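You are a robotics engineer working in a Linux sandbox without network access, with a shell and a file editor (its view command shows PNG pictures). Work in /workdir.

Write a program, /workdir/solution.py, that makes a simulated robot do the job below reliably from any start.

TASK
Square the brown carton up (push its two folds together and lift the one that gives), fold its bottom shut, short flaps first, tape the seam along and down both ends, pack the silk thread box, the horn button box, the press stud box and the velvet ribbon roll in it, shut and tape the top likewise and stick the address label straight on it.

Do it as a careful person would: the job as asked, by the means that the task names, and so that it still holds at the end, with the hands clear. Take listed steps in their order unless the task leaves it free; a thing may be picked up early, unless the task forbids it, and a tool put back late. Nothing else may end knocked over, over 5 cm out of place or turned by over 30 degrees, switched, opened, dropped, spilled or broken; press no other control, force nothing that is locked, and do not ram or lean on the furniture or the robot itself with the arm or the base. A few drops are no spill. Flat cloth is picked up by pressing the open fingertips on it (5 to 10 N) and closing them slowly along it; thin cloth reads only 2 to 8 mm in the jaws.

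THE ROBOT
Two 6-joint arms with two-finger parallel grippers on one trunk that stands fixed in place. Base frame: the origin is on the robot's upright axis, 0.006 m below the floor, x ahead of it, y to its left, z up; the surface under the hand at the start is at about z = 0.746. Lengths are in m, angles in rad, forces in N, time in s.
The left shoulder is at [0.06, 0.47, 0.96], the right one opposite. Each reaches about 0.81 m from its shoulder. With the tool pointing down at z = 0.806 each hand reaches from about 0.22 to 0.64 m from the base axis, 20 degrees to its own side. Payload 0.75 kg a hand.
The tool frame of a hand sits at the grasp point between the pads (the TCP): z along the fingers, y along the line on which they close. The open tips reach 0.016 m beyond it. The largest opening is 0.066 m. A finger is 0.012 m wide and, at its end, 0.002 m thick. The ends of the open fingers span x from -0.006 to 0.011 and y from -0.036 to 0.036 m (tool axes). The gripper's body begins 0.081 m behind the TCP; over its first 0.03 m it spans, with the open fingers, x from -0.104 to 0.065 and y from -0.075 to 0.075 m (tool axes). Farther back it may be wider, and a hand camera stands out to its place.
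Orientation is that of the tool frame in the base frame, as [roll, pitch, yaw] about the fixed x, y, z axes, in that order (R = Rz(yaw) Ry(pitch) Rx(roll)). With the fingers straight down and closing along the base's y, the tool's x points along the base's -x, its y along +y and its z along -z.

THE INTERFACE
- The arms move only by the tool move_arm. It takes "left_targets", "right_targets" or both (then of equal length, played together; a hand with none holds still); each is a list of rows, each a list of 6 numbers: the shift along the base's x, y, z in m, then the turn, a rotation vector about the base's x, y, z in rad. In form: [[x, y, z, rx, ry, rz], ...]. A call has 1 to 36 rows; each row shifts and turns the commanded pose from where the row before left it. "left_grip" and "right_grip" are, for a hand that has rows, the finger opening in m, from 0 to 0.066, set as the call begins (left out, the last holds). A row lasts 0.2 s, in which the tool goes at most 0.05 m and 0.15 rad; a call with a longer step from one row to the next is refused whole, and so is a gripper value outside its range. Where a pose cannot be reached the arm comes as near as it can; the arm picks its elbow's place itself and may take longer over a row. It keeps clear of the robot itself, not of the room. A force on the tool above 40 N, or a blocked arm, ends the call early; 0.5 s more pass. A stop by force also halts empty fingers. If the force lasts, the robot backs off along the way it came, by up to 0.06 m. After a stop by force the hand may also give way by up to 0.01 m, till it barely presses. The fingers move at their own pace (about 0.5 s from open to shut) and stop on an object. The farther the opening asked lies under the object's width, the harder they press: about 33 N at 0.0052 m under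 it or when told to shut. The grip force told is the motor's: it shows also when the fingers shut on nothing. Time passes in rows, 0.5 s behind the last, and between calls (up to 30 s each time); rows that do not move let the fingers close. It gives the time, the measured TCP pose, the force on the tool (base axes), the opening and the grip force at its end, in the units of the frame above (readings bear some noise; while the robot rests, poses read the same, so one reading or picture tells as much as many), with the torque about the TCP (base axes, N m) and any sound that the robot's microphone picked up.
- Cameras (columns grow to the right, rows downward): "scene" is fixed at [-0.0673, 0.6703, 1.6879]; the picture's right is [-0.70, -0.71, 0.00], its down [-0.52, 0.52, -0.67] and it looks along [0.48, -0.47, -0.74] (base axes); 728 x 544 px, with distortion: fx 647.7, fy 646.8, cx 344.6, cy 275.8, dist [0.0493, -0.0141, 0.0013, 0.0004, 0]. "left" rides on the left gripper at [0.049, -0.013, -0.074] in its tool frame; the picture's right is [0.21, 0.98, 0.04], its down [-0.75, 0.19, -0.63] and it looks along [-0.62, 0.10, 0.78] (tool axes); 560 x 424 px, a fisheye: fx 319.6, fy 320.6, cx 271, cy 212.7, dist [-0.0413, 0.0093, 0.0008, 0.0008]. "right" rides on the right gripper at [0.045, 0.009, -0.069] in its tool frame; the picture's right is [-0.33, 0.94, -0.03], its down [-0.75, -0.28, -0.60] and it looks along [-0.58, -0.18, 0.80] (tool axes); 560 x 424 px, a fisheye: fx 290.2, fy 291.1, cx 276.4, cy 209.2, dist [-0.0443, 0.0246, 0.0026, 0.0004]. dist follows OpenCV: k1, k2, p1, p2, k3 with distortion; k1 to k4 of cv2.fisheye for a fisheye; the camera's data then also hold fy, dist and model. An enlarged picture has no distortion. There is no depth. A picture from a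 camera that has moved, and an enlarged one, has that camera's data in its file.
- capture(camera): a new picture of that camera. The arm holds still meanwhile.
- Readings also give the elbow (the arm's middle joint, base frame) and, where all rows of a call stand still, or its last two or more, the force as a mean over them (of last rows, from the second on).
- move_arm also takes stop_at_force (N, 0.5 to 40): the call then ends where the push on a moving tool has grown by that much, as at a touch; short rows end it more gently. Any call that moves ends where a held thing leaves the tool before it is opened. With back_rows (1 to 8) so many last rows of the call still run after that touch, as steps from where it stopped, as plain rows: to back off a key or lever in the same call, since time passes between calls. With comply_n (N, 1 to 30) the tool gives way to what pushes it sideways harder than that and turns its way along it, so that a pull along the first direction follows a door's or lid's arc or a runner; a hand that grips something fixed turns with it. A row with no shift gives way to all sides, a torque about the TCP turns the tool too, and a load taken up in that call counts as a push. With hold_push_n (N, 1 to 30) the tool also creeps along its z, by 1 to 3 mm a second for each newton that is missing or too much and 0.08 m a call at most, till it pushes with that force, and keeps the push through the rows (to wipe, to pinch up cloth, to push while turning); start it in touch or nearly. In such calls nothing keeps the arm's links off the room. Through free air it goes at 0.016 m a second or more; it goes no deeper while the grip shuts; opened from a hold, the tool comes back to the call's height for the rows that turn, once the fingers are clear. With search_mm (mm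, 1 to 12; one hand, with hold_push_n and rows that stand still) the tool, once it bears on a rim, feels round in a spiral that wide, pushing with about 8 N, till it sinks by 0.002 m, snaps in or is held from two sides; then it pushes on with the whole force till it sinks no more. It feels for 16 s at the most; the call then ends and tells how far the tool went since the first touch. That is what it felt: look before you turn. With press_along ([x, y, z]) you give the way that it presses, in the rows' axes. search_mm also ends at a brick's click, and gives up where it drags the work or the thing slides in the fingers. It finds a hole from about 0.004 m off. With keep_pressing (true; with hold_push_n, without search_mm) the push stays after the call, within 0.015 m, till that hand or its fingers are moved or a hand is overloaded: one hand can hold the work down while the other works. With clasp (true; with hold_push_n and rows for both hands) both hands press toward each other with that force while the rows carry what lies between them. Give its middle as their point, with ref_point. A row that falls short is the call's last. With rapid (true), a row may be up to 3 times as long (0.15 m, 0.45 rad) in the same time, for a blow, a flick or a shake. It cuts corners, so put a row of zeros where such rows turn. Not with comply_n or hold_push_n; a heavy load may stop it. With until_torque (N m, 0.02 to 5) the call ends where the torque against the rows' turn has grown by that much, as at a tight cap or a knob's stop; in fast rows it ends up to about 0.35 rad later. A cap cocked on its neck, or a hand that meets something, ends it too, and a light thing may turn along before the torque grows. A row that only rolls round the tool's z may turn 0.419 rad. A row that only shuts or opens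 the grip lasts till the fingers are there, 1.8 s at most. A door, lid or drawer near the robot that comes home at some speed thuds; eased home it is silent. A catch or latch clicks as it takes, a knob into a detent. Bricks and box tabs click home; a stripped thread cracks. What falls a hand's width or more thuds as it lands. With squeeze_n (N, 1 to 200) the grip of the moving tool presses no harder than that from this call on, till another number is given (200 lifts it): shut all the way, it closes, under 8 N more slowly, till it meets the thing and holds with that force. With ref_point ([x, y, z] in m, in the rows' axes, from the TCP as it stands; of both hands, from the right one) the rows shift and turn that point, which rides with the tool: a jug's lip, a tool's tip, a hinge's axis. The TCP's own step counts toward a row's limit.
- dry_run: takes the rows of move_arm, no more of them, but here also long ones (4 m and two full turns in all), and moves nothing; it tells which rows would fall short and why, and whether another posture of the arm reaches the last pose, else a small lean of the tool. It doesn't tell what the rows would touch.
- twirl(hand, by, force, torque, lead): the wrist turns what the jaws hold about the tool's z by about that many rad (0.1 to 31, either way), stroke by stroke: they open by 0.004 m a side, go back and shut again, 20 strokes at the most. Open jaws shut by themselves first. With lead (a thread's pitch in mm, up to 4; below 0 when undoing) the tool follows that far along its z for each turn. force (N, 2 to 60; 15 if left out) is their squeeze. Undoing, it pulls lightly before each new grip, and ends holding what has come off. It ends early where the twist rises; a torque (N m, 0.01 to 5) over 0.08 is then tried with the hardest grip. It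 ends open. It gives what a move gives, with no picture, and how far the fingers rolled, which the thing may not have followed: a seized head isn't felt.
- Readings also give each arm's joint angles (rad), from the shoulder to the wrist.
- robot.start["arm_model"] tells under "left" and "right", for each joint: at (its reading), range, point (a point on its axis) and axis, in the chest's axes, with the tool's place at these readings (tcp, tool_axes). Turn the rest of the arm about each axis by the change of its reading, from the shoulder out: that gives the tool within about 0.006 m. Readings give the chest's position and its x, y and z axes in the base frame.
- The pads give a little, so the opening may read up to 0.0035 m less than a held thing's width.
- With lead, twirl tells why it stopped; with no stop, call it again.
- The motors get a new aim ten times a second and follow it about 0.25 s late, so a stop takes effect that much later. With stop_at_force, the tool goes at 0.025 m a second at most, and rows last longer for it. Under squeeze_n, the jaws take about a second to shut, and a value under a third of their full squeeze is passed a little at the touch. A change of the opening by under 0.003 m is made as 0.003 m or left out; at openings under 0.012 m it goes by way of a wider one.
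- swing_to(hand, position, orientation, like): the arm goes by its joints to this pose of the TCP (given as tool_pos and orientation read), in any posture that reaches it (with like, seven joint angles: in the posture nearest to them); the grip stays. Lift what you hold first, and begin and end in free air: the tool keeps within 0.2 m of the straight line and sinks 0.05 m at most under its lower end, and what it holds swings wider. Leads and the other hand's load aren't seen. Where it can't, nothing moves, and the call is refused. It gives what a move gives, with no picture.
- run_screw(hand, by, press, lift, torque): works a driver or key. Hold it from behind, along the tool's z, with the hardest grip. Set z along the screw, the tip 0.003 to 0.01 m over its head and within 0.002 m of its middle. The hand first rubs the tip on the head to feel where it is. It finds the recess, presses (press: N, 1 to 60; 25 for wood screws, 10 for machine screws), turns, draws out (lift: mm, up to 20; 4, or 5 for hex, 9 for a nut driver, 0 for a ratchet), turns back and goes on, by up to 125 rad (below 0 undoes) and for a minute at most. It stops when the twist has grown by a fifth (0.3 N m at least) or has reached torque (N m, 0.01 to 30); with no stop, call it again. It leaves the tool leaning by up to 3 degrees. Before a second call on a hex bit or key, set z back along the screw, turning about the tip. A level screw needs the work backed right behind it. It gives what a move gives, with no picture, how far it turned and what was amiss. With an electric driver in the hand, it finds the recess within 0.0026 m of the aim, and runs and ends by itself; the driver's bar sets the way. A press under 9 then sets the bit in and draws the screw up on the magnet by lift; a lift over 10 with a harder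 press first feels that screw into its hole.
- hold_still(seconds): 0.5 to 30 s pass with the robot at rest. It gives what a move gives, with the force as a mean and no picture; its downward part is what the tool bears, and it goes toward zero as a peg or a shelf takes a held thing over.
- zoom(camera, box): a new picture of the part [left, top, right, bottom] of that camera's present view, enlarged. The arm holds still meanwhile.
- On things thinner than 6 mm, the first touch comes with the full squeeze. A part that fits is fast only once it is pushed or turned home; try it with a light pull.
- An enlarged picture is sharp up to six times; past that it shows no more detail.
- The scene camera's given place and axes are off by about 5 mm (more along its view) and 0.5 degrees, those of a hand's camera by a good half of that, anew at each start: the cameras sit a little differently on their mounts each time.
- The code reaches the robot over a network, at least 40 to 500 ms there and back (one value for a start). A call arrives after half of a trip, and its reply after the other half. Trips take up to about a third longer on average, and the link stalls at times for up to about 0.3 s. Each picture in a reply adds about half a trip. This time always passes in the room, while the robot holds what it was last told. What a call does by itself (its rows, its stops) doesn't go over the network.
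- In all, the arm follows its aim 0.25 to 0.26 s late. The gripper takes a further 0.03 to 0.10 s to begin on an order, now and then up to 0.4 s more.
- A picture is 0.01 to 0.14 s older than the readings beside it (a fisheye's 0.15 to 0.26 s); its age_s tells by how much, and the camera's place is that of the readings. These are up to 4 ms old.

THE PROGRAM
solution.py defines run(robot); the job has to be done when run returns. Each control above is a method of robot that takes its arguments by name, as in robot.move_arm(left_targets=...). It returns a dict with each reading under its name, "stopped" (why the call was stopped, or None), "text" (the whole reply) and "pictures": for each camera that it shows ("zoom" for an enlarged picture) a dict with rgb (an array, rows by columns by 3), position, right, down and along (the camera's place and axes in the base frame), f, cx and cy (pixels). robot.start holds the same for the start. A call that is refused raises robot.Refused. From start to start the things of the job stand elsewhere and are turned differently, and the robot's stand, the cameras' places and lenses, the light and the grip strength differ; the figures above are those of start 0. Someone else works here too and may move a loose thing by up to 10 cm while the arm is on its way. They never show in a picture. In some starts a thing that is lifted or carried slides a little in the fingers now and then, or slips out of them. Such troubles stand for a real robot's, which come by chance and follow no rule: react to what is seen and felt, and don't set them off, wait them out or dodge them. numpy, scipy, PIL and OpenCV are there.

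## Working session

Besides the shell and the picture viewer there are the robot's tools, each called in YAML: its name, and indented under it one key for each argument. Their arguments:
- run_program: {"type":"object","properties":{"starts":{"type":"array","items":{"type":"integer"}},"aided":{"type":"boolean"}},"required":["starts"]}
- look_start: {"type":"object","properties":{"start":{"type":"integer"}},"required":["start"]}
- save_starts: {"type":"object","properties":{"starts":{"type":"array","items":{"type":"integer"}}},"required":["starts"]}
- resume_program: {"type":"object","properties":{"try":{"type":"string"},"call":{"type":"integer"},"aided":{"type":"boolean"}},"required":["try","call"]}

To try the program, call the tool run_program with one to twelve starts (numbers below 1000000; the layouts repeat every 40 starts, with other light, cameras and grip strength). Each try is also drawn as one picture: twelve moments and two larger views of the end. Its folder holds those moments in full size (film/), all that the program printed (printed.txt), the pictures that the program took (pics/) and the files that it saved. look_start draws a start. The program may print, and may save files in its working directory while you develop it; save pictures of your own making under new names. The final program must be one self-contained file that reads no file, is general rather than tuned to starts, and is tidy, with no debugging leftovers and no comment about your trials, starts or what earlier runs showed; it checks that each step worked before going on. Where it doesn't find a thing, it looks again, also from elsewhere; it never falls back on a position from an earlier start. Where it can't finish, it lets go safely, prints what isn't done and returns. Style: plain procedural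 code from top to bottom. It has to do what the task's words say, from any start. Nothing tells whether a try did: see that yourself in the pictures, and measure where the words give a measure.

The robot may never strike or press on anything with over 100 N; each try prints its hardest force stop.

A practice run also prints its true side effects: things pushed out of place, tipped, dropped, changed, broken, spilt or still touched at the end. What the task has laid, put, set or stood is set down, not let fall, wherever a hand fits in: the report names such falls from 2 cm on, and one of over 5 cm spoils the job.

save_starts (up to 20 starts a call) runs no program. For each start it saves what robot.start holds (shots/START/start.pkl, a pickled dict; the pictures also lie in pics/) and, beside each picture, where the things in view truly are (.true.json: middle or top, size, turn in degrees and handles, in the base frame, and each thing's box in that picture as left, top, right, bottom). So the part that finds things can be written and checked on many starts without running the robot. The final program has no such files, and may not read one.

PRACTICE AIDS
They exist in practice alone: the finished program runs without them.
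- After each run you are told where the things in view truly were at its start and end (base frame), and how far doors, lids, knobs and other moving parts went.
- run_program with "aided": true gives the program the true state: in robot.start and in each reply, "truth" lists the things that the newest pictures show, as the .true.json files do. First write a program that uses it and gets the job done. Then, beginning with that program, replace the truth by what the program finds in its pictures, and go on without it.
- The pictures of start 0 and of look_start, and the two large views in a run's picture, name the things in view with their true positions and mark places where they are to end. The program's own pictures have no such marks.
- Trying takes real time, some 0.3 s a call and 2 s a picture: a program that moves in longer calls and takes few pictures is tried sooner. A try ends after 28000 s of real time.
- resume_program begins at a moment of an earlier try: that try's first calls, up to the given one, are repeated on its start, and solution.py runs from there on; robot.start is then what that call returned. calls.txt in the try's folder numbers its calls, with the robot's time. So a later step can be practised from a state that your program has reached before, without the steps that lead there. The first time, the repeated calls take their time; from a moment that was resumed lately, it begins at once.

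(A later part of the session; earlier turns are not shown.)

```bash
cd /workdir && ls runs | tail -8 && wc -l src/*.py dev/*.py && cat g.sh s.sh e.sh c.sh d.sh w.sh && cat /tmp/cov.txt | tail -30
```

```text
093_start12
093_start13
093_start3
093_start8
094_start0
094_start12
094_start13
094_start3
   271 src/1_arm.py
   218 src/2_room.py
    70 src/3_things.py
   506 src/4_sight.py
   992 src/5_job.py
   136 dev/aid.py
   218 dev/arm_v1.py
    21 dev/c1.py
    26 dev/c2.py
    32 dev/c3.py
    20 dev/cam.py
    46 dev/dry.py
   104 dev/h.py
    56 dev/kin.py
     8 dev/lay.py
     8 dev/lays.py
    44 dev/map.py
     5 dev/mapw.py
    12 dev/plot.py
     3 dev/t.py
    19 dev/t_cal.py
    12 dev/t_lay.py
    26 dev/t_map.py
   165 dev/x0.py
  3018 total
# sh g.sh RUN_startN  [from to]   events only, or all calls in a range
cd /workdir; f=runs/$(echo $1 | sed 's/_/_start/')/printed.txt
if [ -n "$2" ]; then grep -v '^ *$' $f | awk -v a=$2 -v b=$3 '$1~/^[0-9]+$/{n=$1} n>=a&&n<=b'; else grep -v '^ *$' $f | grep -vE 'TIGHT.*: [0-9]' | grep -E '^[^0-9]|stopped|REACH|thud|snap|force|left the' | sed -E 's/\|.*//' | grep -E "${G:-.}"; fi | sed -E 's/ [BFLR][BT]=(89|90)//g; s/ +/ /g; s/\[ /[/g; s/W90 //; s/ t90//; s/ g0.0//g; s/ [01]d//g' | cut -c1-${C:-170}
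# sh s.sh RUN FIRST LAST  (resume at a stage)   |  ST=n sh s.sh - survey LAST
cd /workdir; echo "def main(robot):
    for n in ('long flaps','short flaps'): S.get('room',{}).pop(n,0)
    staged('$2','${3:-end}')" > dev/t.py
if [ "$1" = - ]; then sh b.sh; else r=$(basename $(ls -d runs/$1* | head -1)); n=$(grep "STAGE $2 at" runs/$r/printed.txt | awk '{print $4}'); echo "resume $r $n"; sh b.sh $r $n; fi
cd /workdir; python3 -c "
import sys; sys.path.insert(0,'/workdir')
from r import *
exec(sys.stdin.read())"
# coverage: sh c.sh starts...   (only failures and very tight places)
cd /workdir; cp solution.py /tmp/sol_c.py; echo $* | tr ' ' '\n' | xargs -P 2 -I{} sh -c 'echo "{}: $(SOL=/tmp/sol_c.py V=1 OMP_NUM_THREADS=1 nice python3 dev/dry.py {} | grep -E "TIGHT.*: -([3-9]|[0-9][0-9])|Trouble|Error|STAGE|LAYOUT" | awk "/STAGE/{st=\$2;next}{printf \"[%s] %s; \",st,\$0}" | sed -E "s/ +/ /g; s/\[square\] ASIDE |TIGHT |Trouble: |there is no room to |\[\] LAYOUT //g; s/ \([0-9]+s\)//g")"' | sort -n
cd /workdir; for s in $*; do echo "$s: $(V=1 python3 dev/dry.py $s | grep -E 'TIGHT|Trouble|Error|STAGE|END|MISSING' | awk '/STAGE/{st=$2;next}{printf "[%s] %s; ",st,$0}' | sed -E 's/ +/ /g; s/TIGHT //g; s/ \(0s\)//g')"; done
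cd /workdir; W=1 V=1 python3 dev/dry.py $1 | grep -E 'WHY|TIGHT|Trouble|Error|STAGE|File' | grep -vE ' in (run|main|staged|job|choose)' | sed -E 's/ +/ /g' | tail -${2:-12} | cut -c1-260
110: [474,-117,746] 13; 
111: [413,-255,749] -10; [silk] move the right hand: -6; 
112: [486,-195,736] -12; 
113: [409,-345,748] -13; [silk] move the right hand: -8; 
114: [427,-202,749] 7; 
115: [477,-181,752] 6; 
116: [492,-154,754] -10; 
117: [434,-147,743] 11; [horn] take the horn button box; 
118: [521,-212,740] 13; [silk] move the left hand: -13; [silk] move the right hand; 
119: [499,-90,739] 14; 
120: [422,-227,748] 11; [horn] take the horn button box; 
121: [442,-128,747] 4; 
122: [434,-203,740] 10; 
123: [416,-255,740] 5; 
124: [500,-78,750] 9; 
125: [470,-197,739] 11; 
126: [494,-370,755] -15; [open] open the long flaps; 
127: [415,-312,753] -13; 
128: [462,-211,744] 5; 
129: [427,-141,753] -3; 
130: [412,-263,744] -1; 
131: [476,-190,739] 4; 
132: [483,-204,753] -11; 
133: [476,-189,747] 14; 
134: [475,-149,751] 14; 
135: [437,-121,755] 1; 
136: [402,-344,743] -11; 
137: [446,-188,748] 11; [horn] move the right hand: -3; 
138: [494,-193,754] 2; [silk] move the right hand: -5; [horn] move the right hand: -5; 
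139: [466,-304,737] -2; 
```

```bash
cd /workdir && cat src/5_job.py | head -520
```

```text
# ---------------------------------------------------------------- picking and putting

def is_shut():
    """Whether the long flaps lie down. If so, all four are taken to lie flat, as the tape's edges mislead the cameras."""
    if min(S["flaps"][::2]) > 68:
        note_flaps(dict.fromkeys(range(4), 90))
    return min(S["flaps"][::2]) > 68


def see_carton():
    rest("right", "left")
    find_carton(*SIDES)


def dragging(p, m, places):
    """The poses of a hand that goes along with the carton from the first of its places through the others."""
    o, k = places[0]
    return [(c + axes @ k.T @ (p - o), axes @ k.T @ m) for c, axes in places]


def slide(spot, places):
    """Press the right hand's open fingertips on a spot of the carton, and drag it through places and,
    as it lags, a little beyond."""
    def ways():
        for tilt, roll in product((10, 25, 40, -5), (0, 180)):
            way = dragging(spot, tool(tilt, heading_of(spot - SHOULDER["right"]), roll), places)
            (p, m), by = way[-1], way[-1][0] - spot
            beyond = p + by * 0.01 / max(0.01, np.linalg.norm(by)), rot(0.3 * rotvec(m @ way[0][1].T)) @ m
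            pressed = [(np.r_[p[:2], pushing("right", p, m, -Z * 8)[0][2]], m) for p, m in (*way, beyond)]
            yield [(spot + Z * 0.03, way[0][1]), *pressed, (p + Z * 0.03, m)]

    way = choose("slide the carton", ways(), lambda way: margin("right", way, 0.066, touch=("board",), skip=CARTON))
    travel("right", way, 0.066)
    settle("right")
    move(right=way[1:], step=0.008, turn=0.04)


def tow(places):
    """Take the open carton by a flap, and drag it through places."""
    def ways():
        for i, *option in product((2, 3, 1, 0), (0, 0.04, -0.04), (0, 25, -25, 50, -50), (1, -1)):
            start, at, *_ = pinch_way(i, option, 0)
            yield [start, *dragging(*at, places)], FLAPS[i]

    way, _ = choose("drag the carton", ways(), lambda both: min(postures("right", both[0])[0], margin("right", both[0][:2], 0.036, skip=both[1:])))
    pinch({"right": way})
    move(right=way[2:], step=0.008, turn=0.04)
    release({"right": way})


def centre_carton():
    """Find the standing carton, and bring it back to the work place if it has strayed."""
    for _ in range(3):
        see_carton()
        (c, k), (goal, axes) = S["carton"], S["place"]
        if np.linalg.norm((c - goal)[:2]) < 0.03 and abs(heading_of(k[:, 0] @ axes)) < 8:
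            return
        places = [(c, k), (np.r_[goal[:2], c[2]], axes)]
        if is_shut():
            slide(c + Z * LID, places)
        else:
            tow(places)
        note_carton(*places[-1], S["flaps"], S["shear"])
    see_carton()


def nip(side):
    """Shut the jaws on a flap."""
    if grip(side, 0.0, squeeze_n=200) < 0.0008:
        raise Trouble("a flap was missed")


def grasps(name, most=90):
    """Poses in which to take one of the goods, the upright ones first; most limits their lean."""
    c, k, half = S["room"][name][0]
    turns = range(0, 360, 30) if "roll" in name else (0, 180)
    leans = sorted((abs(pitch) + 2 * abs(bank), pitch, bank) for pitch, bank in product(range(-40, 41, 10), range(-24, 25, 8)))
    for (_, pitch, bank), turn in product([lean for lean in leans if lean[0] <= most], turns):
        m = k @ spin(Z, turn) @ spin(X, bank) @ spin(Y, 180 + pitch)
        yield c + Z * (half[2] - 0.007) + m[:, 2] * (0.007 + half[1] * math.sin(abs(bank) * DEG) / 2), m


def in_jaws(name, at):
    """The block of one of the goods once the jaws have squared it to themselves."""
    c, k, half = S["room"][name][0]
    across = at[1][:, 1]
    along = unit(np.cross(across, Z))
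    return c, np.column_stack([along, across, np.cross(along, across)]), half


def from_above(p, m):
    return [(p - m[:, 2] * 0.03 + Z * 0.04, m), (p - m[:, 2] * 0.03, m), (p, m)]


def grasp_margin(side, name, at):
    way = from_above(*at)
    lifted = [(c + p - at[0], k, half) for c, k, half in S["room"].get(name, []) for p, _ in way]
    return min(margin(side, way, 0.066, touch=("board", name)), apart(lifted, blocks_but("board", "walls", "feeder", *GOODS)))


def handy(side, name, most=90):
    return any(grasp_margin(side, name, at) > 0.008 for at in grasps(name, most))


def lowered(side, spot, m):
    """The pose, with these tool axes, in which what the hand holds comes down on a spot."""
    c, k, half = S["held"][side][0]
    return spot + Z * (np.abs((m @ k)[2]) @ half) - m @ c, m


def pick(side, name):
    """Take one of the goods, looking at it again from just above."""
    for _ in range(4):
        at = choose(f"take the {name}", grasps(name), lambda at: grasp_margin(side, name, at), 0.008)
        travel(side, from_above(*at), 0.066)
        before = S["room"][name][0]
        find_good(name, side)
        c, k, half = S["room"][name][0]
        if np.linalg.norm(c - before[0]) > 0.015:
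            continue
        at = min(grasps(name), key=lambda new: np.abs(new[1] - at[1]).sum())
        go(side, *from_above(*at)[1])
        settle(side)
        go(side, *at, step=0.008)
        if abs(grip(side, 0.0, squeeze_n=12) - 2 * half[1]) < 0.008:
            hold(side, name, [in_jaws(name, at)], at)
            del S["room"][name]
            return move(**{side: from_above(*at)[1::-1]}, step=0.012)
        grip(side, 0.066)
        go(side, *from_above(*at)[0])
    raise Trouble(f"the {name} can't be gripped")


def let_go(side, name):
    """Open the jaws a little, and note where what they held now stands."""
    c, k, half = moved(S["held"][side], *pose(side))[0]
    foot = c - Z * (np.abs(k[2]) @ half)
    grip(side, min(0.066, width(side) + 0.012))
    hold(side)
    S["room"][name] = [(foot + Z * half[2], spin(Z, heading_of(k[:, 0])), half)]


def free_places(name, half, spots, tests):
    """The spots and axes where one of the goods would lie free and pass a test, those for the earlier tests first."""
    for suits, spot, turn in product(tests, spots, range(0, 180, 30)):
        room = S["room"]
        S["room"] = {**room, name: [(spot + Z * half[2], spin(Z, turn), half)]}
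        fits = apart(S["room"][name], blocks_but(name, "board")) > 0.02 and suits()
        S["room"] = room
        if fits:
            yield spot, spin(Z, turn)


def set_down(side, name, spots, *tests):
    """Put what a hand holds on the first of these spots where it passes a test."""
    _, axes, half = S["held"][side][0]
    leans = sorted(product(range(-20, 21, 10), repeat=2), key=np.linalg.norm)[:21]
    options = (lowered(side, spot, k @ spin(Z, back) @ spin(X, bank) @ spin(Y, pitch) @ axes.T)
               for spot, k in free_places(name, half, spots, tests) for (pitch, bank), back in product(leans, (0, 180)))
    p, m = choose(f"set the {name} down", options, lambda at: grasp_margin(side, name, at), 0.008)
    travel(side, [(p + Z * 0.05, m), (p, m)])
    go(side, p - Z * 0.002, step=0.01)
    let_go(side, name)
    move(**{side: from_above(p, m)[1::-1]}, step=0.015)


def board_spots(cost, step=0.02):
    """Places all over the board and on the table by its left end, the cheapest first."""
    o, b = S["board"]
    return sorted((ground(o + b @ [x, y, 0]) for x, y in product(np.arange(-0.145, 0.15, step), [*np.arange(-0.385, 0.4, step), 0.49])), key=cost)


def hand_over(side, name):
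    """Bring one of the goods to where the other hand can take it; others that take up that place are moved first."""
    def reach(good):
        return np.linalg.norm((S["room"][good][0][0] - SHOULDER["right"])[:2])

    spots = board_spots(lambda p: max(np.linalg.norm(p - SHOULDER[side]) - 0.03, np.linalg.norm(p - SHOULDER[other(side)])))[:250]
    tests = [lambda most=most: handy(other(side), name, most) and handy(side, name, most) for most in (16, 36)]
    for good in sorted(set(GOODS) & set(S["room"]) - {name}, key=reach):
        if not any(free_places(name, S["room"][name][0][2], spots, tests)) and handy("left", good):
            move_aside(good, lambda: reach(good) > 0.73, lambda: reach(good) > 0.66)
    pick(side, name)
    set_down(side, name, spots, *tests)
    rest(side)


def move_aside(name, *tests):
    """Put one of the goods where it is not in the way."""
    if not handy("left", name):
        hand_over("right", name)
    was = S["room"][name][0][0]
    pick("left", name)
    set_down("left", name, board_spots(lambda p: np.linalg.norm(p - was) + 0.8 * np.linalg.norm(p - SHOULDER["left"])), *tests)


# ---------------------------------------------------------------- squaring up

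def fold_shifts(angle, front):
    """How far the left and the right fold have moved once the carton is opened to an angle
    and its lower long wall is raised to another."""
    end, front = (angle - front) * DEG, front * DEG
    return (np.array([0, 0, 0.21 * math.sin(front)]),
            np.array([0, 0.36 - 0.21 * math.cos(front) - 0.15 * math.cos(end), 0.15 * math.sin(end) - 0.0055]))


def left_fold_way(flat, option):
    """The left hand's poses: over its fold, beside it, on the board, pushing, lifted, and leaning away."""
    o, k = flat
    x, tilt, turn, roll = option
    return [(o + k @ [x, y, z], k @ tool(lean, -90 + turn, roll)) for y, z, lean in (
        (0.04, 0.09, tilt), (0.016, 0.02, tilt), (0.016, 0, tilt), (-0.008, 0, tilt), (-0.004, 0.2, tilt),
        (0.04, 0.13, 38), (0.03, 0.05, 44))]


def left_fold_margin(flat, option, skip=()):
    return margin("left", left_fold_way(flat, option), touch=("board", "walls"), skip=skip)


def left_fold_options():
    return [(x, tilt, turn, roll) for tilt, turn, x, roll in product((23, 30, 38), (0, 15, -15, 30), (-0.025, 0, -0.04, 0.025), (180, 0))]


def right_fold_ways(o, k):
    """Ways for the right hand: over its fold, on the board, and lifting."""
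    for tilt, turn, x, roll in product((25, 20, 30), (0, -15, 15, -30), (-0.025, -0.04), (180, 0)):
        lifted = [Y * 0.016 + fold_shifts(*angles)[1] for angles in ((60, 10), (137, 66))]
        yield [(o + k @ (by + [x, -0.378, 0]), k @ tool(tilt, 90 + turn, roll)) for by in (Z * 0.09, Z * 0, *lifted)]


def right_fold_margin(way):
    return margin("right", way, touch=("board",), skip=("walls", *GOODS))


def opened(o, k):
    """The middle and axes of the flat carton once it is squared up."""
    return o + k @ [0, -HALF[1], HALF[0] + CARD / 2], k @ spin(Y, -90)


def standing_ways(c, k, shear):
    """Ways for the right hand to the lying carton's upper bottom flap, and with it to over the work place."""
    goal, goal_axes = S["place"]
    turn = rotvec(goal_axes @ k.T)
    p = c + k @ [HALF[0] * math.cos(shear * DEG), 0, HINGE[0] + FLAP - 0.02]
    for pitch, yaw, sign in product((9, 18), (0, 15, 30, -15), (1, -1)):
        z = k @ spin(X, yaw) @ spin(Y, pitch) @ -Z
        m = frame(z, sign * np.cross(z, Z))
        way = [(p - z * 0.045, m), (p, m)]
        for part in np.linspace(0, 1, 10):
            turned = rot(turn * part)
            middle = c + (goal - goal_axes[:, 1] * 0.03 - c) * part
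            middle[2] = S["board"][0][2] + np.abs(turned @ k)[2] @ tube_block(c, k)[2] + 0.03
            way.append((middle + turned @ (p - c), turned @ frame(z * [1, 1, 0], m[:, 0])))
        over, m = way[-1]
        yield way + [(over + goal_axes[:, 1] * 0.03 + Z * 0.005, spin(goal_axes[:, 1], -12) @ m)]


def standing_margin(way):
    return margin("right", way, 0.04, skip=("walls",))


def flat_place():
    """Where the flat carton lies, if it can be squared up there; else the nearest place where it can with some to spare."""
    def suits(*flat):
        return (apart([block(*flat, (-126, -362, 0), (126, 0, 150))], STAND + S["room"]["feeder"] + S["room"]["gun"]) > 0.015
                and any(left_fold_margin(flat, option, GOODS) > 0.008 for option in left_fold_options())
                and any(right_fold_margin(way) > 0.005 for way in right_fold_ways(*flat))
                and any(standing_margin(way) > 0.003 for way in standing_ways(*opened(*flat), 0)))

    o, b = S["board"]
    if suits(*S["flat"]):
        return S["flat"]
    places = [(o + b @ [x, y, 0], b @ spin(Z, turn)) for x, y, turn in
              product(np.arange(-0.12, 0.05, 0.015), np.arange(0.12, 0.35, 0.015), (0, 8, -8, 16))]
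    for p, k in sorted(places, key=lambda at: np.linalg.norm(at[0] - S["flat"][0]) + 0.1 * np.linalg.norm(at[1] - S["flat"][1])):
        if all(suits(p + k @ by * 0.012, k) for by in (X - Y, Y, -X, 0 * X)):
            return p, k
    raise Trouble("there is no place to square the carton up")


def flat_way(goal):
    """Places of the flat carton on its way to a goal. It passes the feeder on the near side."""
    (o, k), x = S["flat"], S["board"][1][:, 0]
    return [(o, k), (o + x * min((goal[0] - o) @ x, 0), goal[1]), goal]


def make_room():
    """Slide the flat carton to where both hands can work on it, and move goods that are in the way."""
    def in_way(option):
        return [name for name in GOODS if left_fold_margin(goal, option, set(GOODS) - {name}) < 0.006]

    def off_way(name, gap=0.035):
        return apart(S["room"][name], [tube_block(*S["place"])]) > gap and apart(S["room"][name], [flat_block(*at) for at in way]) > 0.012

    goal = flat_place()
    way = flat_way(goal) if goal is not S["flat"] else []
    option = min((option for option in left_fold_options() if left_fold_margin(goal, option, GOODS) > 0.008), key=lambda option: len(in_way(option)))
    hand = arm_blocks("left", posture("left", *left_fold_way(goal, option)[2]), 0)
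    for name in GOODS:
        if name in in_way(option) or not off_way(name):
            move_aside(name, lambda: off_way(name, 0.06) and apart(S["room"][name], hand) > 0.02
                       and left_fold_margin(goal, option, set(S["room"]) - {name}) > 0.008)
    if way:
        slide(flat_block(*S["flat"])[0] + Z * 0.006, way)
        rest("right")
        find_flat()
    return not way


def square_up():
    """Push the two folds together, lift the right one and crease the walls beyond square."""
    o, k = flat = S["flat"]
    y = k[:, 1]
    option = choose("reach the left fold", left_fold_options(), lambda option: left_fold_margin(flat, option), 0.01)
    ways = {"left": left_fold_way(flat, option),
            "right": choose("reach the right fold", right_fold_ways(o, k), right_fold_margin, 0.01)}
    (left, left_axes), (right, right_axes), away = ways["left"][2], ways["right"][1], ways["left"][-1]
    for side in SIDES:
        travel(side, ways[side], 0.0)
    find_flat()
    if np.linalg.norm(S["flat"][0] - o) > 0.008 or np.linalg.norm(aim("right")[0] - right) > 0.1:
        raise Trouble("the flat carton has been moved")
    move([(left + Z * 0.02, left_axes)], [(right + Z * 0.02, right_axes)])
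    move([(left - Z * 0.005, left_axes)], [(right - Z * 0.001, right_axes)], step=0.004)
    left[2], right[2] = pose("left")[0][2] - 0.003, pose("right")[0][2] + 0.002
    move([(left, left_axes)], [(right, right_axes)])
    line = unit((left - right) * [1, 1, 0])
    lean = rotvec(away[1] @ left_axes.T)

    def level(side, p, m, force):
        return np.r_[pushing(side, p, m, force)[0][:2], p[2]], m

    def push(*stages, step=0.006):
        """Go through stages of opening angle, angle of the lower wall, force, shift to the left and lean of the left hand."""
        fine = [stage for a, b in zip(stages, stages[1:]) for stage in np.linspace(a, b, 7)[1:]]
        move([level("left", left + y * (by - 0.012) + k @ fold_shifts(a, front)[0], rot(lean * part) @ left_axes, -line * min(force, 7))
              for a, front, force, by, part in fine],
             [level("right", right + y * (by + 0.012) + k @ fold_shifts(a, front)[1], right_axes, line * force)
              for a, front, force, by, _ in fine], step=step)

    push((2, 0, 0, 0, 0), (2, 0, 14, 0, 0), step=0.004)
    right += y * np.clip((pose("right")[0] - right) @ y - 0.012, -0.005, 0.012)
    push((2, 0, 16, 0, 0), (2, 0, 21, 0, 0), step=0.004)
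    push((2, 0, 22, 0, 0), (12, 0, 16, 0, 0), (30, 0, 8, 0, 0), (66, 14, 4, 0, 0))
    push((66, 14, 4, 0, 0), (100, 36, 4, 0, 0), (137, 66, 4, 0, 0), step=0.012)
    wait(10)
    push((137, 66, 4, 0, 0), (126, 54, 4, 0.036, 0), (114, 38, 3, 0.026, 0.7), (104, 14, 2, 0, 1), step=0.012)
    go("left", *away, step=0.005)
    shift("right", -y * 0.04, step=0.005)
    move([(away[0] + Z * 0.06 + y * 0.02, away[1])], [(aim("right")[0] + Z * 0.05 - y * 0.03, right_axes)])
    S["room"]["walls"] = [tube_block(*opened(o, k))]


def work_place():
    """Where the carton is to stand: on the board, clear of gun and feeder, and handy for both arms."""
    o, b = S["board"]
    for spot in board_spots(lambda p: np.linalg.norm((p[:2] - [0.39, -0.175]) * [1.2, 1]), 0.01):
        c = spot + Z * (HINGE[0] + FLAP)
        ray = c - SHOULDER["right"]
        k = spin(Z, heading_of(ray) + np.interp(np.linalg.norm(ray[:2]), [0.4, 0.45, 0.48], [0, -7, -11]))
        if ((c - o) @ b)[0] > -0.1 and apart([tube_block(c, k)], S["room"]["gun"] + S["room"]["feeder"] + S["room"]["label"]) > 0.075:
            return c, k
    raise Trouble("there is no place for the carton")


def stand_up(c, k, shear):
    """Take the lying carton by its upper bottom flap and stand it on its top flaps at the work place.
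    A short drag over the board at the end pulls it square."""
    S["room"]["walls"] = [tube_block(c, k)]
    way = choose("stand the carton up", standing_ways(c, k, shear), standing_margin)
    travel("right", way, 0.04)
    settle("right")
    go("right", *way[1], step=0.01)
    nip("right")
    hold("right", "carton")
    move(right=way[2:-1], step=0.012)
    settle("right")
    hold("right")
    note_carton(*S["place"], [0] * 4)
    shift("right", -Z * 0.04, step=0.006)
    shift("right", S["place"][1][:, 1] * 0.03, step=0.005)
    grip("right", 0.036)
    go("right", *way[-1])


# ---------------------------------------------------------------- flaps

def sweep(i, goal):
    return np.linspace(S["flaps"][i] + (-22 if goal > 0 else 38), goal, 9)


def push_way(i, option, goal, reach):
    """The poses in which a fingertip comes down beside a flap and pushes it in to an angle."""
    c, k = S["carton"]
    offset, m = option
    points = []
    for angle in sweep(i, goal):
        hinge, axes = flap_frame(c, k, i, angle)
        points.append(hinge + axes @ [math.copysign(0.005, goal), 0, np.interp(abs(angle), [20, 80], [0.06, reach])] + offset)
    return [(p, m) for p in (np.r_[points[0][:2], c[2] + LID + FLAP + 0.025], *points)]


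def push_margin(side, i, option, goal, reach, **options):
    flap = [[flap_block(*S["carton"], i, sorted((a, goal, S["flaps"][i]))[1])] for a in (S["flaps"][i], *sweep(i, goal))]
    return margin(side, push_way(i, option, goal, reach), near=flap, skip=FLAPS[i:i + 1], **options)


def slanting(headings, offset=(0, 0)):
    k = S["carton"][1]
    return [(k[:, :2] @ offset, k @ tool(tilt, heading, roll)) for tilt, heading, roll in
            product((35, 45, 25, 55, 65, 15, 75), headings, (0, 180, 90, -90))]


def upright():
    k = S["carton"][1]
    return [(k[:, 0] * across, k @ spin(Y, pitch) @ spin(X, bank) @ frame(-Z, sign * X)) for bank, pitch, across, sign in
            product((0, 10, -10, 20), (10, -10, 20, -20, 0), (-0.03, -0.015, -0.045, 0, 0.02, 0.035), (1, -1))]


def way_back(way):
    return way[-2:3:-2] + way[:1]


def push_flap(side, i, options, goal, reach):
    """Push a flap to an angle while the other hand holds the carton, and stay there. Gives the way back."""
    option = choose(f"push the {FLAPS[i]}", options, lambda option: push_margin(
        side, i, option, goal, reach, touch=() if i % 2 else CARTON, beside=resting(other(side))))
    way = push_way(i, option, goal, reach)
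    travel(side, way, 0.0)
    move(**{side: way[1:]}, step=0.012)
    return way_back(way)


def bend_short_flaps(goal):
    """Push both short flaps at once, so that the carton stays where it is."""
    index = {"left": 1, "right": 3}

    def way(side, option):
        return push_way(index[side], option, goal, 0.045)

    plan = choose_pair("bend the short flaps", {"left": slanting((-90, -110, -70, -130, -50)), "right": slanting((90, 70, 110, 50))}, way,
                       lambda side, option: push_margin(side, index[side], option, goal, 0.045, touch=CARTON if goal > 0 else ()))
    ways = {side: way(side, plan[side]) for side in SIDES}
    for side in SIDES[::-1]:
        travel(side, ways[side], 0.0)
    move(**{side: ways[side][1:2] for side in SIDES})
    move(**{side: ways[side][2:] for side in SIDES})
    wait(6)
    move(**{side: way_back(ways[side]) for side in SIDES})
    note_flaps({i: 0.53 * goal for i in index.values()})


def pinch_way(i, option, goal):
    """The poses in which a hand comes to a flap's edge, takes it by its faces and turns it to an angle."""
    along, pitch, sign = option
    poses = []
    for angle in np.linspace(S["flaps"][i], goal, 9):
        hinge, axes = flap_frame(*S["carton"], i, angle)
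        z = axes @ spin(X, -pitch) @ -Z
        poses.append((hinge + axes @ [0, along, FLAP - 0.024], frame(z, sign * np.cross(z, axes[:, 0]))))
    return [drawn_back(*poses[0]), *poses]


def drawn_back(p, m):
    return p - m[:, 2] * 0.06, m


def pinch(ways):
    """Take flaps by their faces, at the start of these ways."""
    for side in sorted(ways, reverse=True):
        travel(side, ways[side], 0.036)
    settle(*ways)
    move(**{side: way[1:2] for side, way in ways.items()}, step=0.012)
    for side in ways:
        nip(side)


def release(ways):
    """Let go of flaps at the end of these ways."""
    move(**{side: way[-1:] for side, way in ways.items()}, turn=0.07)
    for side in ways:
        grip(side, 0.02)
    move(**{side: [drawn_back(*way[-1])] for side, way in ways.items()}, step=0.015)


def brace():
    """Crease the left flap inward on its own. It then keeps the open tube from shearing flat under a push."""
    options = product((60, 56, 52, 48, 44), product((0, 0.02, -0.02, 0.035, -0.035), (0, 10, -10, 20, -20), (1, -1)))
    goal, option = choose("crease the left flap", options, lambda both: margin(
        "right", pinch_way(1, both[1], both[0]), 0.02, skip=FLAPS[1:2]), 0.004)
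    way = pinch_way(1, option, goal)
    pinch({"right": way})
    move(right=way[2:], turn=0.07)
    wait(10)
    release({"right": pinch_way(1, option, 0.55 * goal)})
    note_flaps({1: 0.5 * goal})


def hold_seam():
    """Bring the far flap down beside the near one, and pin both with the open left hand."""
    c, k = S["carton"]
    hold_down(([(c + k @ [x, y, LID + z], k @ tool(tilt, -90 + turn, roll)) for x, z in ((0.032, 0.08), (0.028, 0.045), (0.008, 0.025), (0, -0.006))]
               for y, turn, tilt, roll in product((0.08, 0.09), (0, 12, -12, 24, -24), (35, 45, 55, 25), (0, 180))),
              0.066, resting("right"))


def fold_shut():
    """Fold the short flaps in, then the long ones over them, and leave the left hand pressing on the seam.
    A long flap jams on short ones that stand up, so one of those is creased far in and the other held down
    till the first long flap lies over both."""
    option = choose("fold the far flap", product((0.083,), (70, 60, 80, 50), (1, -1)),
                    lambda option: margin("left", pinch_way(0, option, 60), 0.02, skip=FLAPS[:2], touch=("walls",)), 0.01)
    pinch({"left": pinch_way(0, option, 60)})
    if min(S["flaps"][1::2]) < 80 or S["flaps"][0] < 25:
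        back = push_flap("right", 1, upright(), 145, 0.038)
        wait(10)
        move(right=back)
        note_flaps({1: 82})
```

```bash
cd /workdir && sed -n 520,1000p src/5_job.py
```

```text
        note_flaps({1: 82})
        back = push_flap("right", 3, slanting((90, 70, 110, 50), (-0.02, 0)), 105, 0.05)
        move(left=pinch_way(0, option, 60)[2:], turn=0.07)
        wait(5)
        move(left=pinch_way(0, option, 34)[-1:], turn=0.07)
        move(right=back)
    move(left=pinch_way(0, option, 34)[-1:], turn=0.07)
    note_flaps({0: 33, 1: 86, 3: 86})
    back = push_flap("right", 2, slanting((70, 45, 90, 20), (0, 0.045)), 105, 0.045)
    note_carton(S["carton"][0] + (pose("left")[0] - aim("left")[0]) * [1, 1, 0], S["carton"][1], [33, 90, 90, 90])
    release({"left": pinch_way(0, option, 34)})
    hold_seam()
    move(right=back[-1:])
    note_flaps({0: 90})


# ---------------------------------------------------------------- taping

def hold_down(ways, opening, beside):
    """Pin the carton with the left hand, by the first of these ways that is clear of the blocks beside."""
    way = choose("hold the carton down", ways, lambda way: margin("left", way, opening, touch=CARTON, beside=beside))
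    travel("left", way, opening)
    settle("left")
    move(left=way[1:], step=0.008)
    pin("left", 20)


def gun_way(turn, aside=0.0):
    """The poses in which the right hand comes down on the gun's handle. They keep the wrist from going straight."""
    g, k = S["gun"]
    return [(g + k @ (HANDLE - Y * aside) + Z * up, k @ spin(Z, turn) @ spin(X, turn / 2 + bank) @ GUN_GRASP)
            for up, bank in ((0.11, 8), (0.08, 8), (0.05, 6), (0.025, 3), (0, 0))]


def gun_turn(aside=0.0):
    return choose("reach the tape gun", (0, 3, 6, 9, 12), lambda turn: postures("right", gun_way(turn, aside))[0], 0.008, -0.005)


def raising_way(lift):
    """The poses in which the gun is tipped up on its nose, lifted and swung round. Held level, it would swivel in the jaws."""
    g, k = S["gun"]
    p, m = gun_way(gun_turn())[-1]
    nose = g + k @ (ROLLER * [1, 1, 0] + X * ROLLER_RADIUS)
    handy = SHOULDER["right"] + unit((p - SHOULDER["right"]) * [1, 1, 0]) * 0.37
    way = []
    for part in np.linspace(0, 1, 7)[1:]:
        tip = spin(k[:, 1], 45 * part)
        way.append((np.r_[(p + (handy - p) * part)[:2], (nose + tip @ (p - nose))[2] + 0.01], spin(Z, 24 * part) @ tip @ m))
    p, m = way[-1]
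    return way + [(p + Z * lift, spin(Z, turn) @ m) for turn in np.linspace(0, 130, 7)]


def take_gun():
    travel("right", gun_way(gun_turn()), 0.05)
    find_gun()
    way = gun_way(gun_turn())
    move(right=way[1:3])
    settle("right")
    move(right=way[3:], step=0.008)
    if not 0.017 < grip("right", 0.0, squeeze_n=200) < 0.027:
        raise Trouble("the tape gun's handle was missed")
    note_gun(*gun_in_jaws(np.zeros(6)))
    move(right=choose("raise the tape gun", map(raising_way, (0.05, 0.1, 0.15, 0.2)),
                      lambda way: margin("right", way[6:], 0.022, beside=resting("left"))), step=0.012)


def put_gun_back(aside):
    """Lay the gun down this far to the right of its first place."""
    by = aside - S["aside"]
    way = gun_way(gun_turn(by), by)
    travel("right", way)
    move(right=way[1:4])
    settle("right")
    move(right=way[4:], step=0.006)
    grip("right", 0.05)
    hold("right")
    g, k = S["gun"]
    S.update(gun=(g - k[:, 1] * by, k), aside=aside)
    S["room"]["gun"] = gun_blocks(*S["gun"])
    move(right=way[3::-1])


def roller_at(along, up, lean):
    """The hand's pose for the roller's middle at a place over the seam (mm), the handle trailing by lean."""
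    c, k = S["carton"]
    offset, gun = S["roller"]
    m = k @ spin(X, lean) @ np.column_stack([-Z, -Y, -X]) @ gun.T
    return c + k @ [0, along / 1000, LID + up / 1000] - m @ offset, m


def taping_way(lean):
    stops = [(-160, -30, 0), (-95, -35, 0), (-95, -8, 0), (-125, 30, 0), *((y, 1, 0) for y in range(-100, -20, 10)), (60, 1, -20),
             (130, 26, lean + 10), (138, 15, lean), (95, -50, lean), (100, -50, -25), (145, -50, -25), (145, 50, -25)]
    return [roller_at(*stop) for stop in stops]


def roll_on(*stops, step=0.006):
    """Lead the roller through stops; tells what was heard."""
    move(right=[roller_at(*stop) for stop in stops], step=step, turn=0.06)
    return str(S["reply"].get("heard") or "")


def roll_wall(end, first, last, lean):
    """Press the roller on an end wall till the tape is heard to take, and roll it on to another height.
    The gun gives way backward and downward, so the aim lies inside the wall and higher. Gives where it ends."""
    def pressed(depth, up):
        return end - math.copysign(1, end) * depth, up + depth * (0.1 - 0.0055 * lean), lean

    roll_on(pressed(-14, first), step=0.01)
    settle("right")
    for depth in range(8, 45, 4):
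        if "rip" in roll_on(pressed(depth, first)):
            along = pressed(depth + (9 if last > first else 4), 0)[0]
            roll_on(pressed(depth + 4, first), (along, (3 * first + last) / 4, lean), (along, last, lean))
            return along
    raise Trouble("the tape doesn't take")


def tape():
    """Lay one strip up the right end, along the seam and down the left end, while the left hand holds the carton."""
    c, k = S["carton"]
    top = c + Z * LID
    end = (HALF[1] + CARD / 2 + ROLLER_RADIUS) * 1000
    travel("right", taping_way(-45))
    find_roller()
    lean = choose("tape the seam", (-62, -58, -55, -52, -48), lambda lean: margin("right", taping_way(lean)[-6:], 0.022, skip=CARTON), 0.008, -0.005)
    swept = [b for stop in ((-30, 12, 0), (20, 12, -10), (60, 12, -20), (110, 12, -30), (end, -40, lean))
             for q in postures("right", [roller_at(*stop)])[1] for b in arm_blocks("right", q, 0.022)]
    roll_wall(-end, -36, -8, 0)
    roll_on((-end - 4, -4, 0), (-end - 4, 32, 0), (-94, 32, 0), step=0.01)
    roll_on((-94, 1, 0))
    roll_on((-30, 1, 0))
    unpin("left")
    hold_down(([(top + k @ [sign * 0.058, y, z], k @ tool(tilt, -90 - sign * turn, roll)) for z in (0.03, -0.006)]
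               for y, sign, tilt, turn, roll in
               product((0.045, 0.07, 0.085), (1, -1), (40, 50, 60, 70), (45, 35, 60, 25), (180, 0, 90, -90, 135, -135))), 0.0, swept)
    roll_on((20, 1, -10), (60, 1, -20))
    roll_on((112, 2, -30))
    roll_on((end + 10, 26, lean + 10), (end + 18, 15, lean), step=0.01)
    along = roll_wall(end, -14, -54, lean)
    for lean in (-35, -25, -18):
        if "snap" in roll_on((along, -54, lean)):
            break
    roll_on((end + 25, -54, lean), step=0.01)
    roll_on((end + 25, 50, lean), (0, 70, -10), (-end, 70, 0), step=0.02)
    unpin("left")


# ---------------------------------------------------------------- turning over and packing

def turning_way(option):
    """The right hand's poses to pinch the lower near flap, to roll the carton over and to let it down."""
    yaw, tilt = option
    c, k = S["carton"]
    floor = S["board"][0][2]
    middle, _, half = closed_block(c, k)
    spot = np.array([-HALF[0], 0.022 - HALF[1], -0.102])
    p, m = c + k @ spot, k @ tool(tilt, 90, 0)
    pinching = [(p - k[:, 1] * 0.05 + Z * 0.03, m), (p - k[:, 1] * 0.045, m), (p, m)]
    lowering = []
    for part in np.linspace(1, 0, 7):
        level = spin(Z, yaw * part) @ S["place"][1]
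        edge = np.r_[S["place"][0][:2], floor - 0.005] + level[:, 1] * (HALF[1] - 0.012)
        lowering.append((edge + level @ spin(X, (tilt - 90) * part) @ (spot * [-1, 1, -1] + [0, -HALF[1], LID]),
                         level @ tool(45 + 45 * part, 90, 180)))
    goal = lowering[0][0] - lowering[0][1] @ m.T @ (p - middle)
    rolling = []
    for part in np.linspace(0, 1, 13):
        heading = np.interp(part, [0, 1], [heading_of(m[:, 2]), heading_of(lowering[0][1][:, 2])])
        turned = tool(min(90, tilt + 60 * part), heading, 180 * part)
        centre = middle + (goal - middle) * part
        centre[2] = floor + np.abs((turned @ m.T @ k)[2]) @ half + 0.04
        rolling.append((centre + turned @ m.T @ (p - middle), turned))
    return pinching, rolling, lowering


def lifted_off(p, m):
    return p + Z * 0.06, tool(30, heading_of(m[:, 2]), 180)


def turning_margin(option):
    pinching, rolling, lowering = turning_way(option)
    bare = margin("right", [*pinching, *rolling, *lowering, lifted_off(*lowering[-1])], 0.02, skip=CARTON)
    hold("right", "carton", [closed_block(*S["carton"])], pinching[-1])
    laden = margin("right", rolling, skip=CARTON)
    hold("right")
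    return min(bare, laden)


def turn_over():
    """Pinch the right end of the lower near flap while the left hand holds the carton, roll the carton over
    onto its left edge, and let it swivel down in the pinch."""
    c, k = S["carton"]
    option = choose("turn the carton over", product((-15, -30, 0, -45), (55, 50, 45)), turning_margin, 0.008)
    pinching, rolling, lowering = turning_way(option)
    travel("right", pinching + rolling + lowering, 0.036)
    hold_down(([(c + k @ [-0.055, y, LID + z], m) for z in (0.03, -0.006)] for y, (_, m) in
               product((0.03, 0.06, 0.08), slanting((-90, -110, -70, -130)))), 0.0, resting("right"))
    go("right", *pinching[1])
    settle("right")
    go("right", *pushing("right", *pinching[2], k[:, 1] * 5), step=0.008)
    nip("right")
    go("right", *pinching[2])
    unpin("left")
    rest("left")
    hold("right", "carton")
    move(right=rolling + lowering[:1], step=0.015)
    hold("right")
    move(right=lowering, step=0.008)
    grip("right", 0.02)
    go("right", *lifted_off(*lowering[-1]), step=0.015)
    note_carton(np.r_[S["place"][0][:2], S["board"][0][2] + LID], S["place"][1], [0, 0, 0, 10])


def open_up():
    """Crease all four flaps outward, so that a hand will fit inside."""
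    index = {"left": 0, "right": 2}

    def way(side, option, part=1.0):
        return pinch_way(index[side], option[1:], option[0] * part)

    centre_carton()
    if max(S["flaps"][::2]) > -15:
        options = {"left": product((-65, -58, -50), (0.03, 0.05, 0.01, -0.01), (40, 30, 50, 20), (1, -1)),
                   "right": product((-65, -58), (0, -0.03, 0.03), (-30, -40, -50, -15), (1, -1))}
        plan = choose_pair("open the long flaps", options, way,
                           lambda side, option: margin(side, way(side, option), 0.02, skip=[FLAPS[index[side]]]), 0.036, 0.008)
        ways = {side: way(side, plan[side]) for side in SIDES}
        pinch(ways)
        move(**{side: ways[side][2:] for side in SIDES}, turn=0.07)
        wait(6)
        release({side: way(side, plan[side], 0.55) for side in SIDES})
        note_flaps({index[side]: plan[side][0] / 2 for side in SIDES})
        centre_carton()
    if max(S["flaps"][1::2]) > -15:
        bend_short_flaps(-55)
        centre_carton()
    if max(S["flaps"]) > -10:
        raise Trouble("the top flaps don't stay open")


def fetch(name):
    """Get one of the goods into the right hand."""
    if name not in S["room"]:
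        find_good(name, "left")
    if not handy("right", name, 26) and (handy("left", name) or not handy("right", name)):
        hand_over("left", name)
    pick("right", name)


def pack(name, across, along):
    """Set one of the goods down in a quarter of the carton, the hand leaning toward the middle."""
    rest("right")
    find_carton("right")
    fetch(name)
    c, k = S["carton"]

    def way(option):
        y, m = option
        p, m = lowered("right", c + k @ [across * 0.035, along * y, 2 * CARD - LID], m)
        return [(p - k[:, 1] * along * back + Z * up, m) for back, up in ((0.015, 0.19), (0.015, 0.09), (0.005, 0.05), (0, 0.015), (0, 0))]

    options = [(y, k @ spin(Y, -across * bank) @ spin(X, along * pitch) @ spin(Z, turn) @ S["held"]["right"][0][1].T)
               for y, pitch, bank, turn in product((0.044, 0.04), (10, 5, 15, 0, 20, -8, -16), (15, 12, 18, 21), (90, -90))]
    poses = way(choose(f"pack the {name}", options,
                       lambda option: margin("right", way(option), width("right") + 0.008, touch=("board",)), 0.01, -0.004))
    travel("right", poses)
    move(right=poses[1:3], step=0.02)
    settle("right")
    move(right=poses[3:], step=0.008)
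    let_go("right", name)
    del S["room"][name]
    move(right=poses[3::-1], step=0.015)


# ---------------------------------------------------------------- the label

def stick_label():
    """Peel the label off its feeder with the left hand, lay it along the seam and press it on with the right."""
    centre_carton()
    note_flaps(dict.fromkeys(range(4), 90))
    watch("left", S["label"][0], 0.3)
    find_label()
    edge, b = S["label"][0] - S["label"][1][:, 0] * 0.057, S["label"][1]
    c, k = S["carton"]
    top = c + Z * LID

    def taking(option):
        tilt, turn, roll = option
        m = b @ spin(Y, tilt) @ tool(90, turn, roll)
        p = edge + b[:, 0] * 0.014
        return [(p - m[:, 2] * 0.04 + Z * 0.05, m), (p - m[:, 2] * 0.035, m), (p, m), (p + Z * 0.04 - b[:, 0] * 0.012, m), (p + Z * 0.11, m)]

    def laying(option):
        tilt, turn, roll = option
        m = k @ spin(Z, -90) @ spin(Y, tilt) @ tool(90, turn, roll)
        return [(top + k @ [0, y, z], m) for y, z in ((0.055, 0.11), (0.055, 0.06), (0.055, 0.016), (0.1, 0.022), (0.13, 0.07))]

    options = [((take, turn, roll), (lay, turn, roll)) for turn, take, lay, roll in product((0, -15, 15, -30), (20, 28, 36), (35, 42, 50, 28), (90, -90))]
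    take, lay = choose("stick the label on", options, lambda both: min(
        margin("left", taking(both[0]), 0.024, touch=("label", "feeder")),
        margin("left", laying(both[1]), 0.012, touch=CARTON)))
    poses = taking(take)
    travel("left", poses, 0.024)
    go("left", *poses[1])
    settle("left")
    go("left", *poses[2], step=0.006)
    grip("left", 0.0, squeeze_n=200)
    move(left=poses[3:], step=0.005)
    del S["room"]["label"]
    p, m = aim("left")
    hold("left", "label", [block(p, b @ spin(Y, take[0] + 15), (0, -38, -10), (105, 38, 10))])
    poses = laying(lay)
    travel("left", poses)
    settle("left")
    move(left=poses[1:3], step=0.006)
    hold("left")

    def dab(y, m):
        return [(top + k @ [0, y, z], m) for z in (0.04, -0.01, 0.04)]

    m = choose("press the label on", (k @ tool(*v) for v in product((20, 30, 10), (90, 60, 120, 30), (0, 180, 90, -90))),
               lambda m: margin("right", dab(-0.01, m)[:2], touch=CARTON, beside=resting("left")))
    travel("right", dab(-0.01, m), 0.0)
    go("right", top + k @ [0, -0.01, 0], step=0.008)
    pin("right", 8)
    grip("left", 0.012)
    move(left=poses[3:], step=0.005)
    rest("left")
    unpin("right")
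    for y in (0.015, 0.04, 0.06, -0.035):
        move(right=dab(y, m), step=0.01)
    see_carton()


# ---------------------------------------------------------------- the steps
# Each step begins with a look, so that it can be tried again, and ends with a check.

def prepare():
    for side in SIDES:
        take_up(side)
    survey()


def take_stock():
    o, b = S["board"]
    S["gun"], S["label"] = (o + b @ [0, -0.32, 0], b @ spin(Z, 10)), (o + b @ [0.08, 0.3, 0.075], b)
    watch("left", o + b @ [0, 0.3, 0], 0.33, tilts=(0, 10, 20))
    watch("right", S["gun"][0], 0.33, tilts=(0, 10, 20))
    find_gun()
    find_label()
    for name in GOODS:
        find_good(name, "left")
    S["place"] = work_place()


def erect():
    find_flat()
    if not any(make_room() for _ in range(4)):
        raise Trouble("the flat carton doesn't come within reach")
    square_up()
    rest("left", "right")
    if abs(find_lying()[2]) > 35:
        raise Trouble("the carton has sprung back")


def stand():
    if "carton" not in S:
        rest("left", "right")
        stand_up(*find_lying())


def stiffen():
    centre_carton()
    brace()


def seal(aside):
    """Fold the upper flaps shut and tape them."""
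    centre_carton()
    if is_shut():
        hold_seam()
    else:
        if min(S["flaps"][1::2]) < 45:
            bend_short_flaps(105)
            centre_carton()
            if min(S["flaps"][1::2]) < 35:
                raise Trouble("the short flaps don't stay in")
        fold_shut()
    rest("right")
    find_carton("right")
    if pose("left")[0][2] > S["carton"][0][2] + LID + 0.012 or not is_shut():
        raise Trouble("the flaps don't lie flat")
    take_gun()
    tape()
    put_gun_back(aside)
    see_carton()
    found = np.nan
    for turn in (0, 60, 80):
        watch("right", S["carton"][0], 0.38, turn)
        found = np.fmax(found, seen_tape(look(*SIDES, at=S["carton"][0])))
        if not np.isnan(found).any():
            break
    if np.nanmin(found) < 0.1:
        raise Trouble("the tape has a gap")


def upend():
    centre_carton()
    note_flaps(dict.fromkeys(range(4), 90))
    turn_over()


STEPS = [("finding the board", prepare), ("finding the things", take_stock), ("squaring the carton up", erect),
         ("standing it up", stand), ("creasing the first flap", stiffen),
         ("shutting and taping the bottom", seal, 0.07), ("turning the carton over", upend), ("opening the top", open_up),
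         *((f"packing the {name}", pack, name, *place) for name, place in zip(GOODS, ((1, 1), (-1, 1), (-1, -1), (1, -1)))),
         ("shutting and taping the top", seal, 0.0), ("sticking the label on", stick_label)]


def draw_back(side):
    """Take a hand a little away from whatever it is near."""
    p, m = aim(side)
    ways = [[(p + by * part, m) for part in (0.3, 0.6, 1)] for by in (
        Z * up - m[:, 2] * back for up, back in ((0, 0), (0.03, 0.06), (0.07, 0.03), (0.1, 0), (0, 0.08), (0.18, 0)))]
    move(**{side: choose("draw back", ways, lambda way: margin(side, way[-1:], width(side)), least=-0.9)}, step=0.012)


def free_hand(side):
    """Put down what a hand holds, and take it clear."""
    load = S["load"][side]
    if load in ("gun", *GOODS) and width(side) > 0.012:
        draw_back(side)
        if load == "gun":
            return put_gun_back(0.0)
        return set_down(side, load, board_spots(lambda p: np.linalg.norm(p - aim(side)[0])), lambda: True)
    if load == "carton":
        shift(side, -Z * 0.04, step=0.006)
    hold(side)
    grip(side, min(0.066, width(side) + 0.016))
    draw_back(side)
    take_up(side)


def succeeds(step, *args):
    try:
        step(*args)
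        return True
    except (Trouble, S["robot"].Refused) as trouble:
        print("Trouble:", trouble)
        return False


def attempt(step, *args):
    """Try a step a few times; after each failure the hands put down what they hold."""
    for _ in range(4):
        if succeeds(step, *args):
            return True
        if not all([any(succeeds(free_hand, side) for _ in range(4)) for side in SIDES[::-1]]):
            break
    return False


def run(robot):
    S.clear()
    S.update(robot=robot, reply=robot.start, room={}, load=dict.fromkeys(SIDES), held={side: [] for side in SIDES}, aside=0.0)
    note_errors(np.zeros(42))
    for side in SIDES:
        reset_aim(side)
    for i, (_, *step) in enumerate(STEPS):
        if not attempt(*step):
            print("Not done:", ", ".join(what for what, *_ in STEPS[i:]))
            return
```

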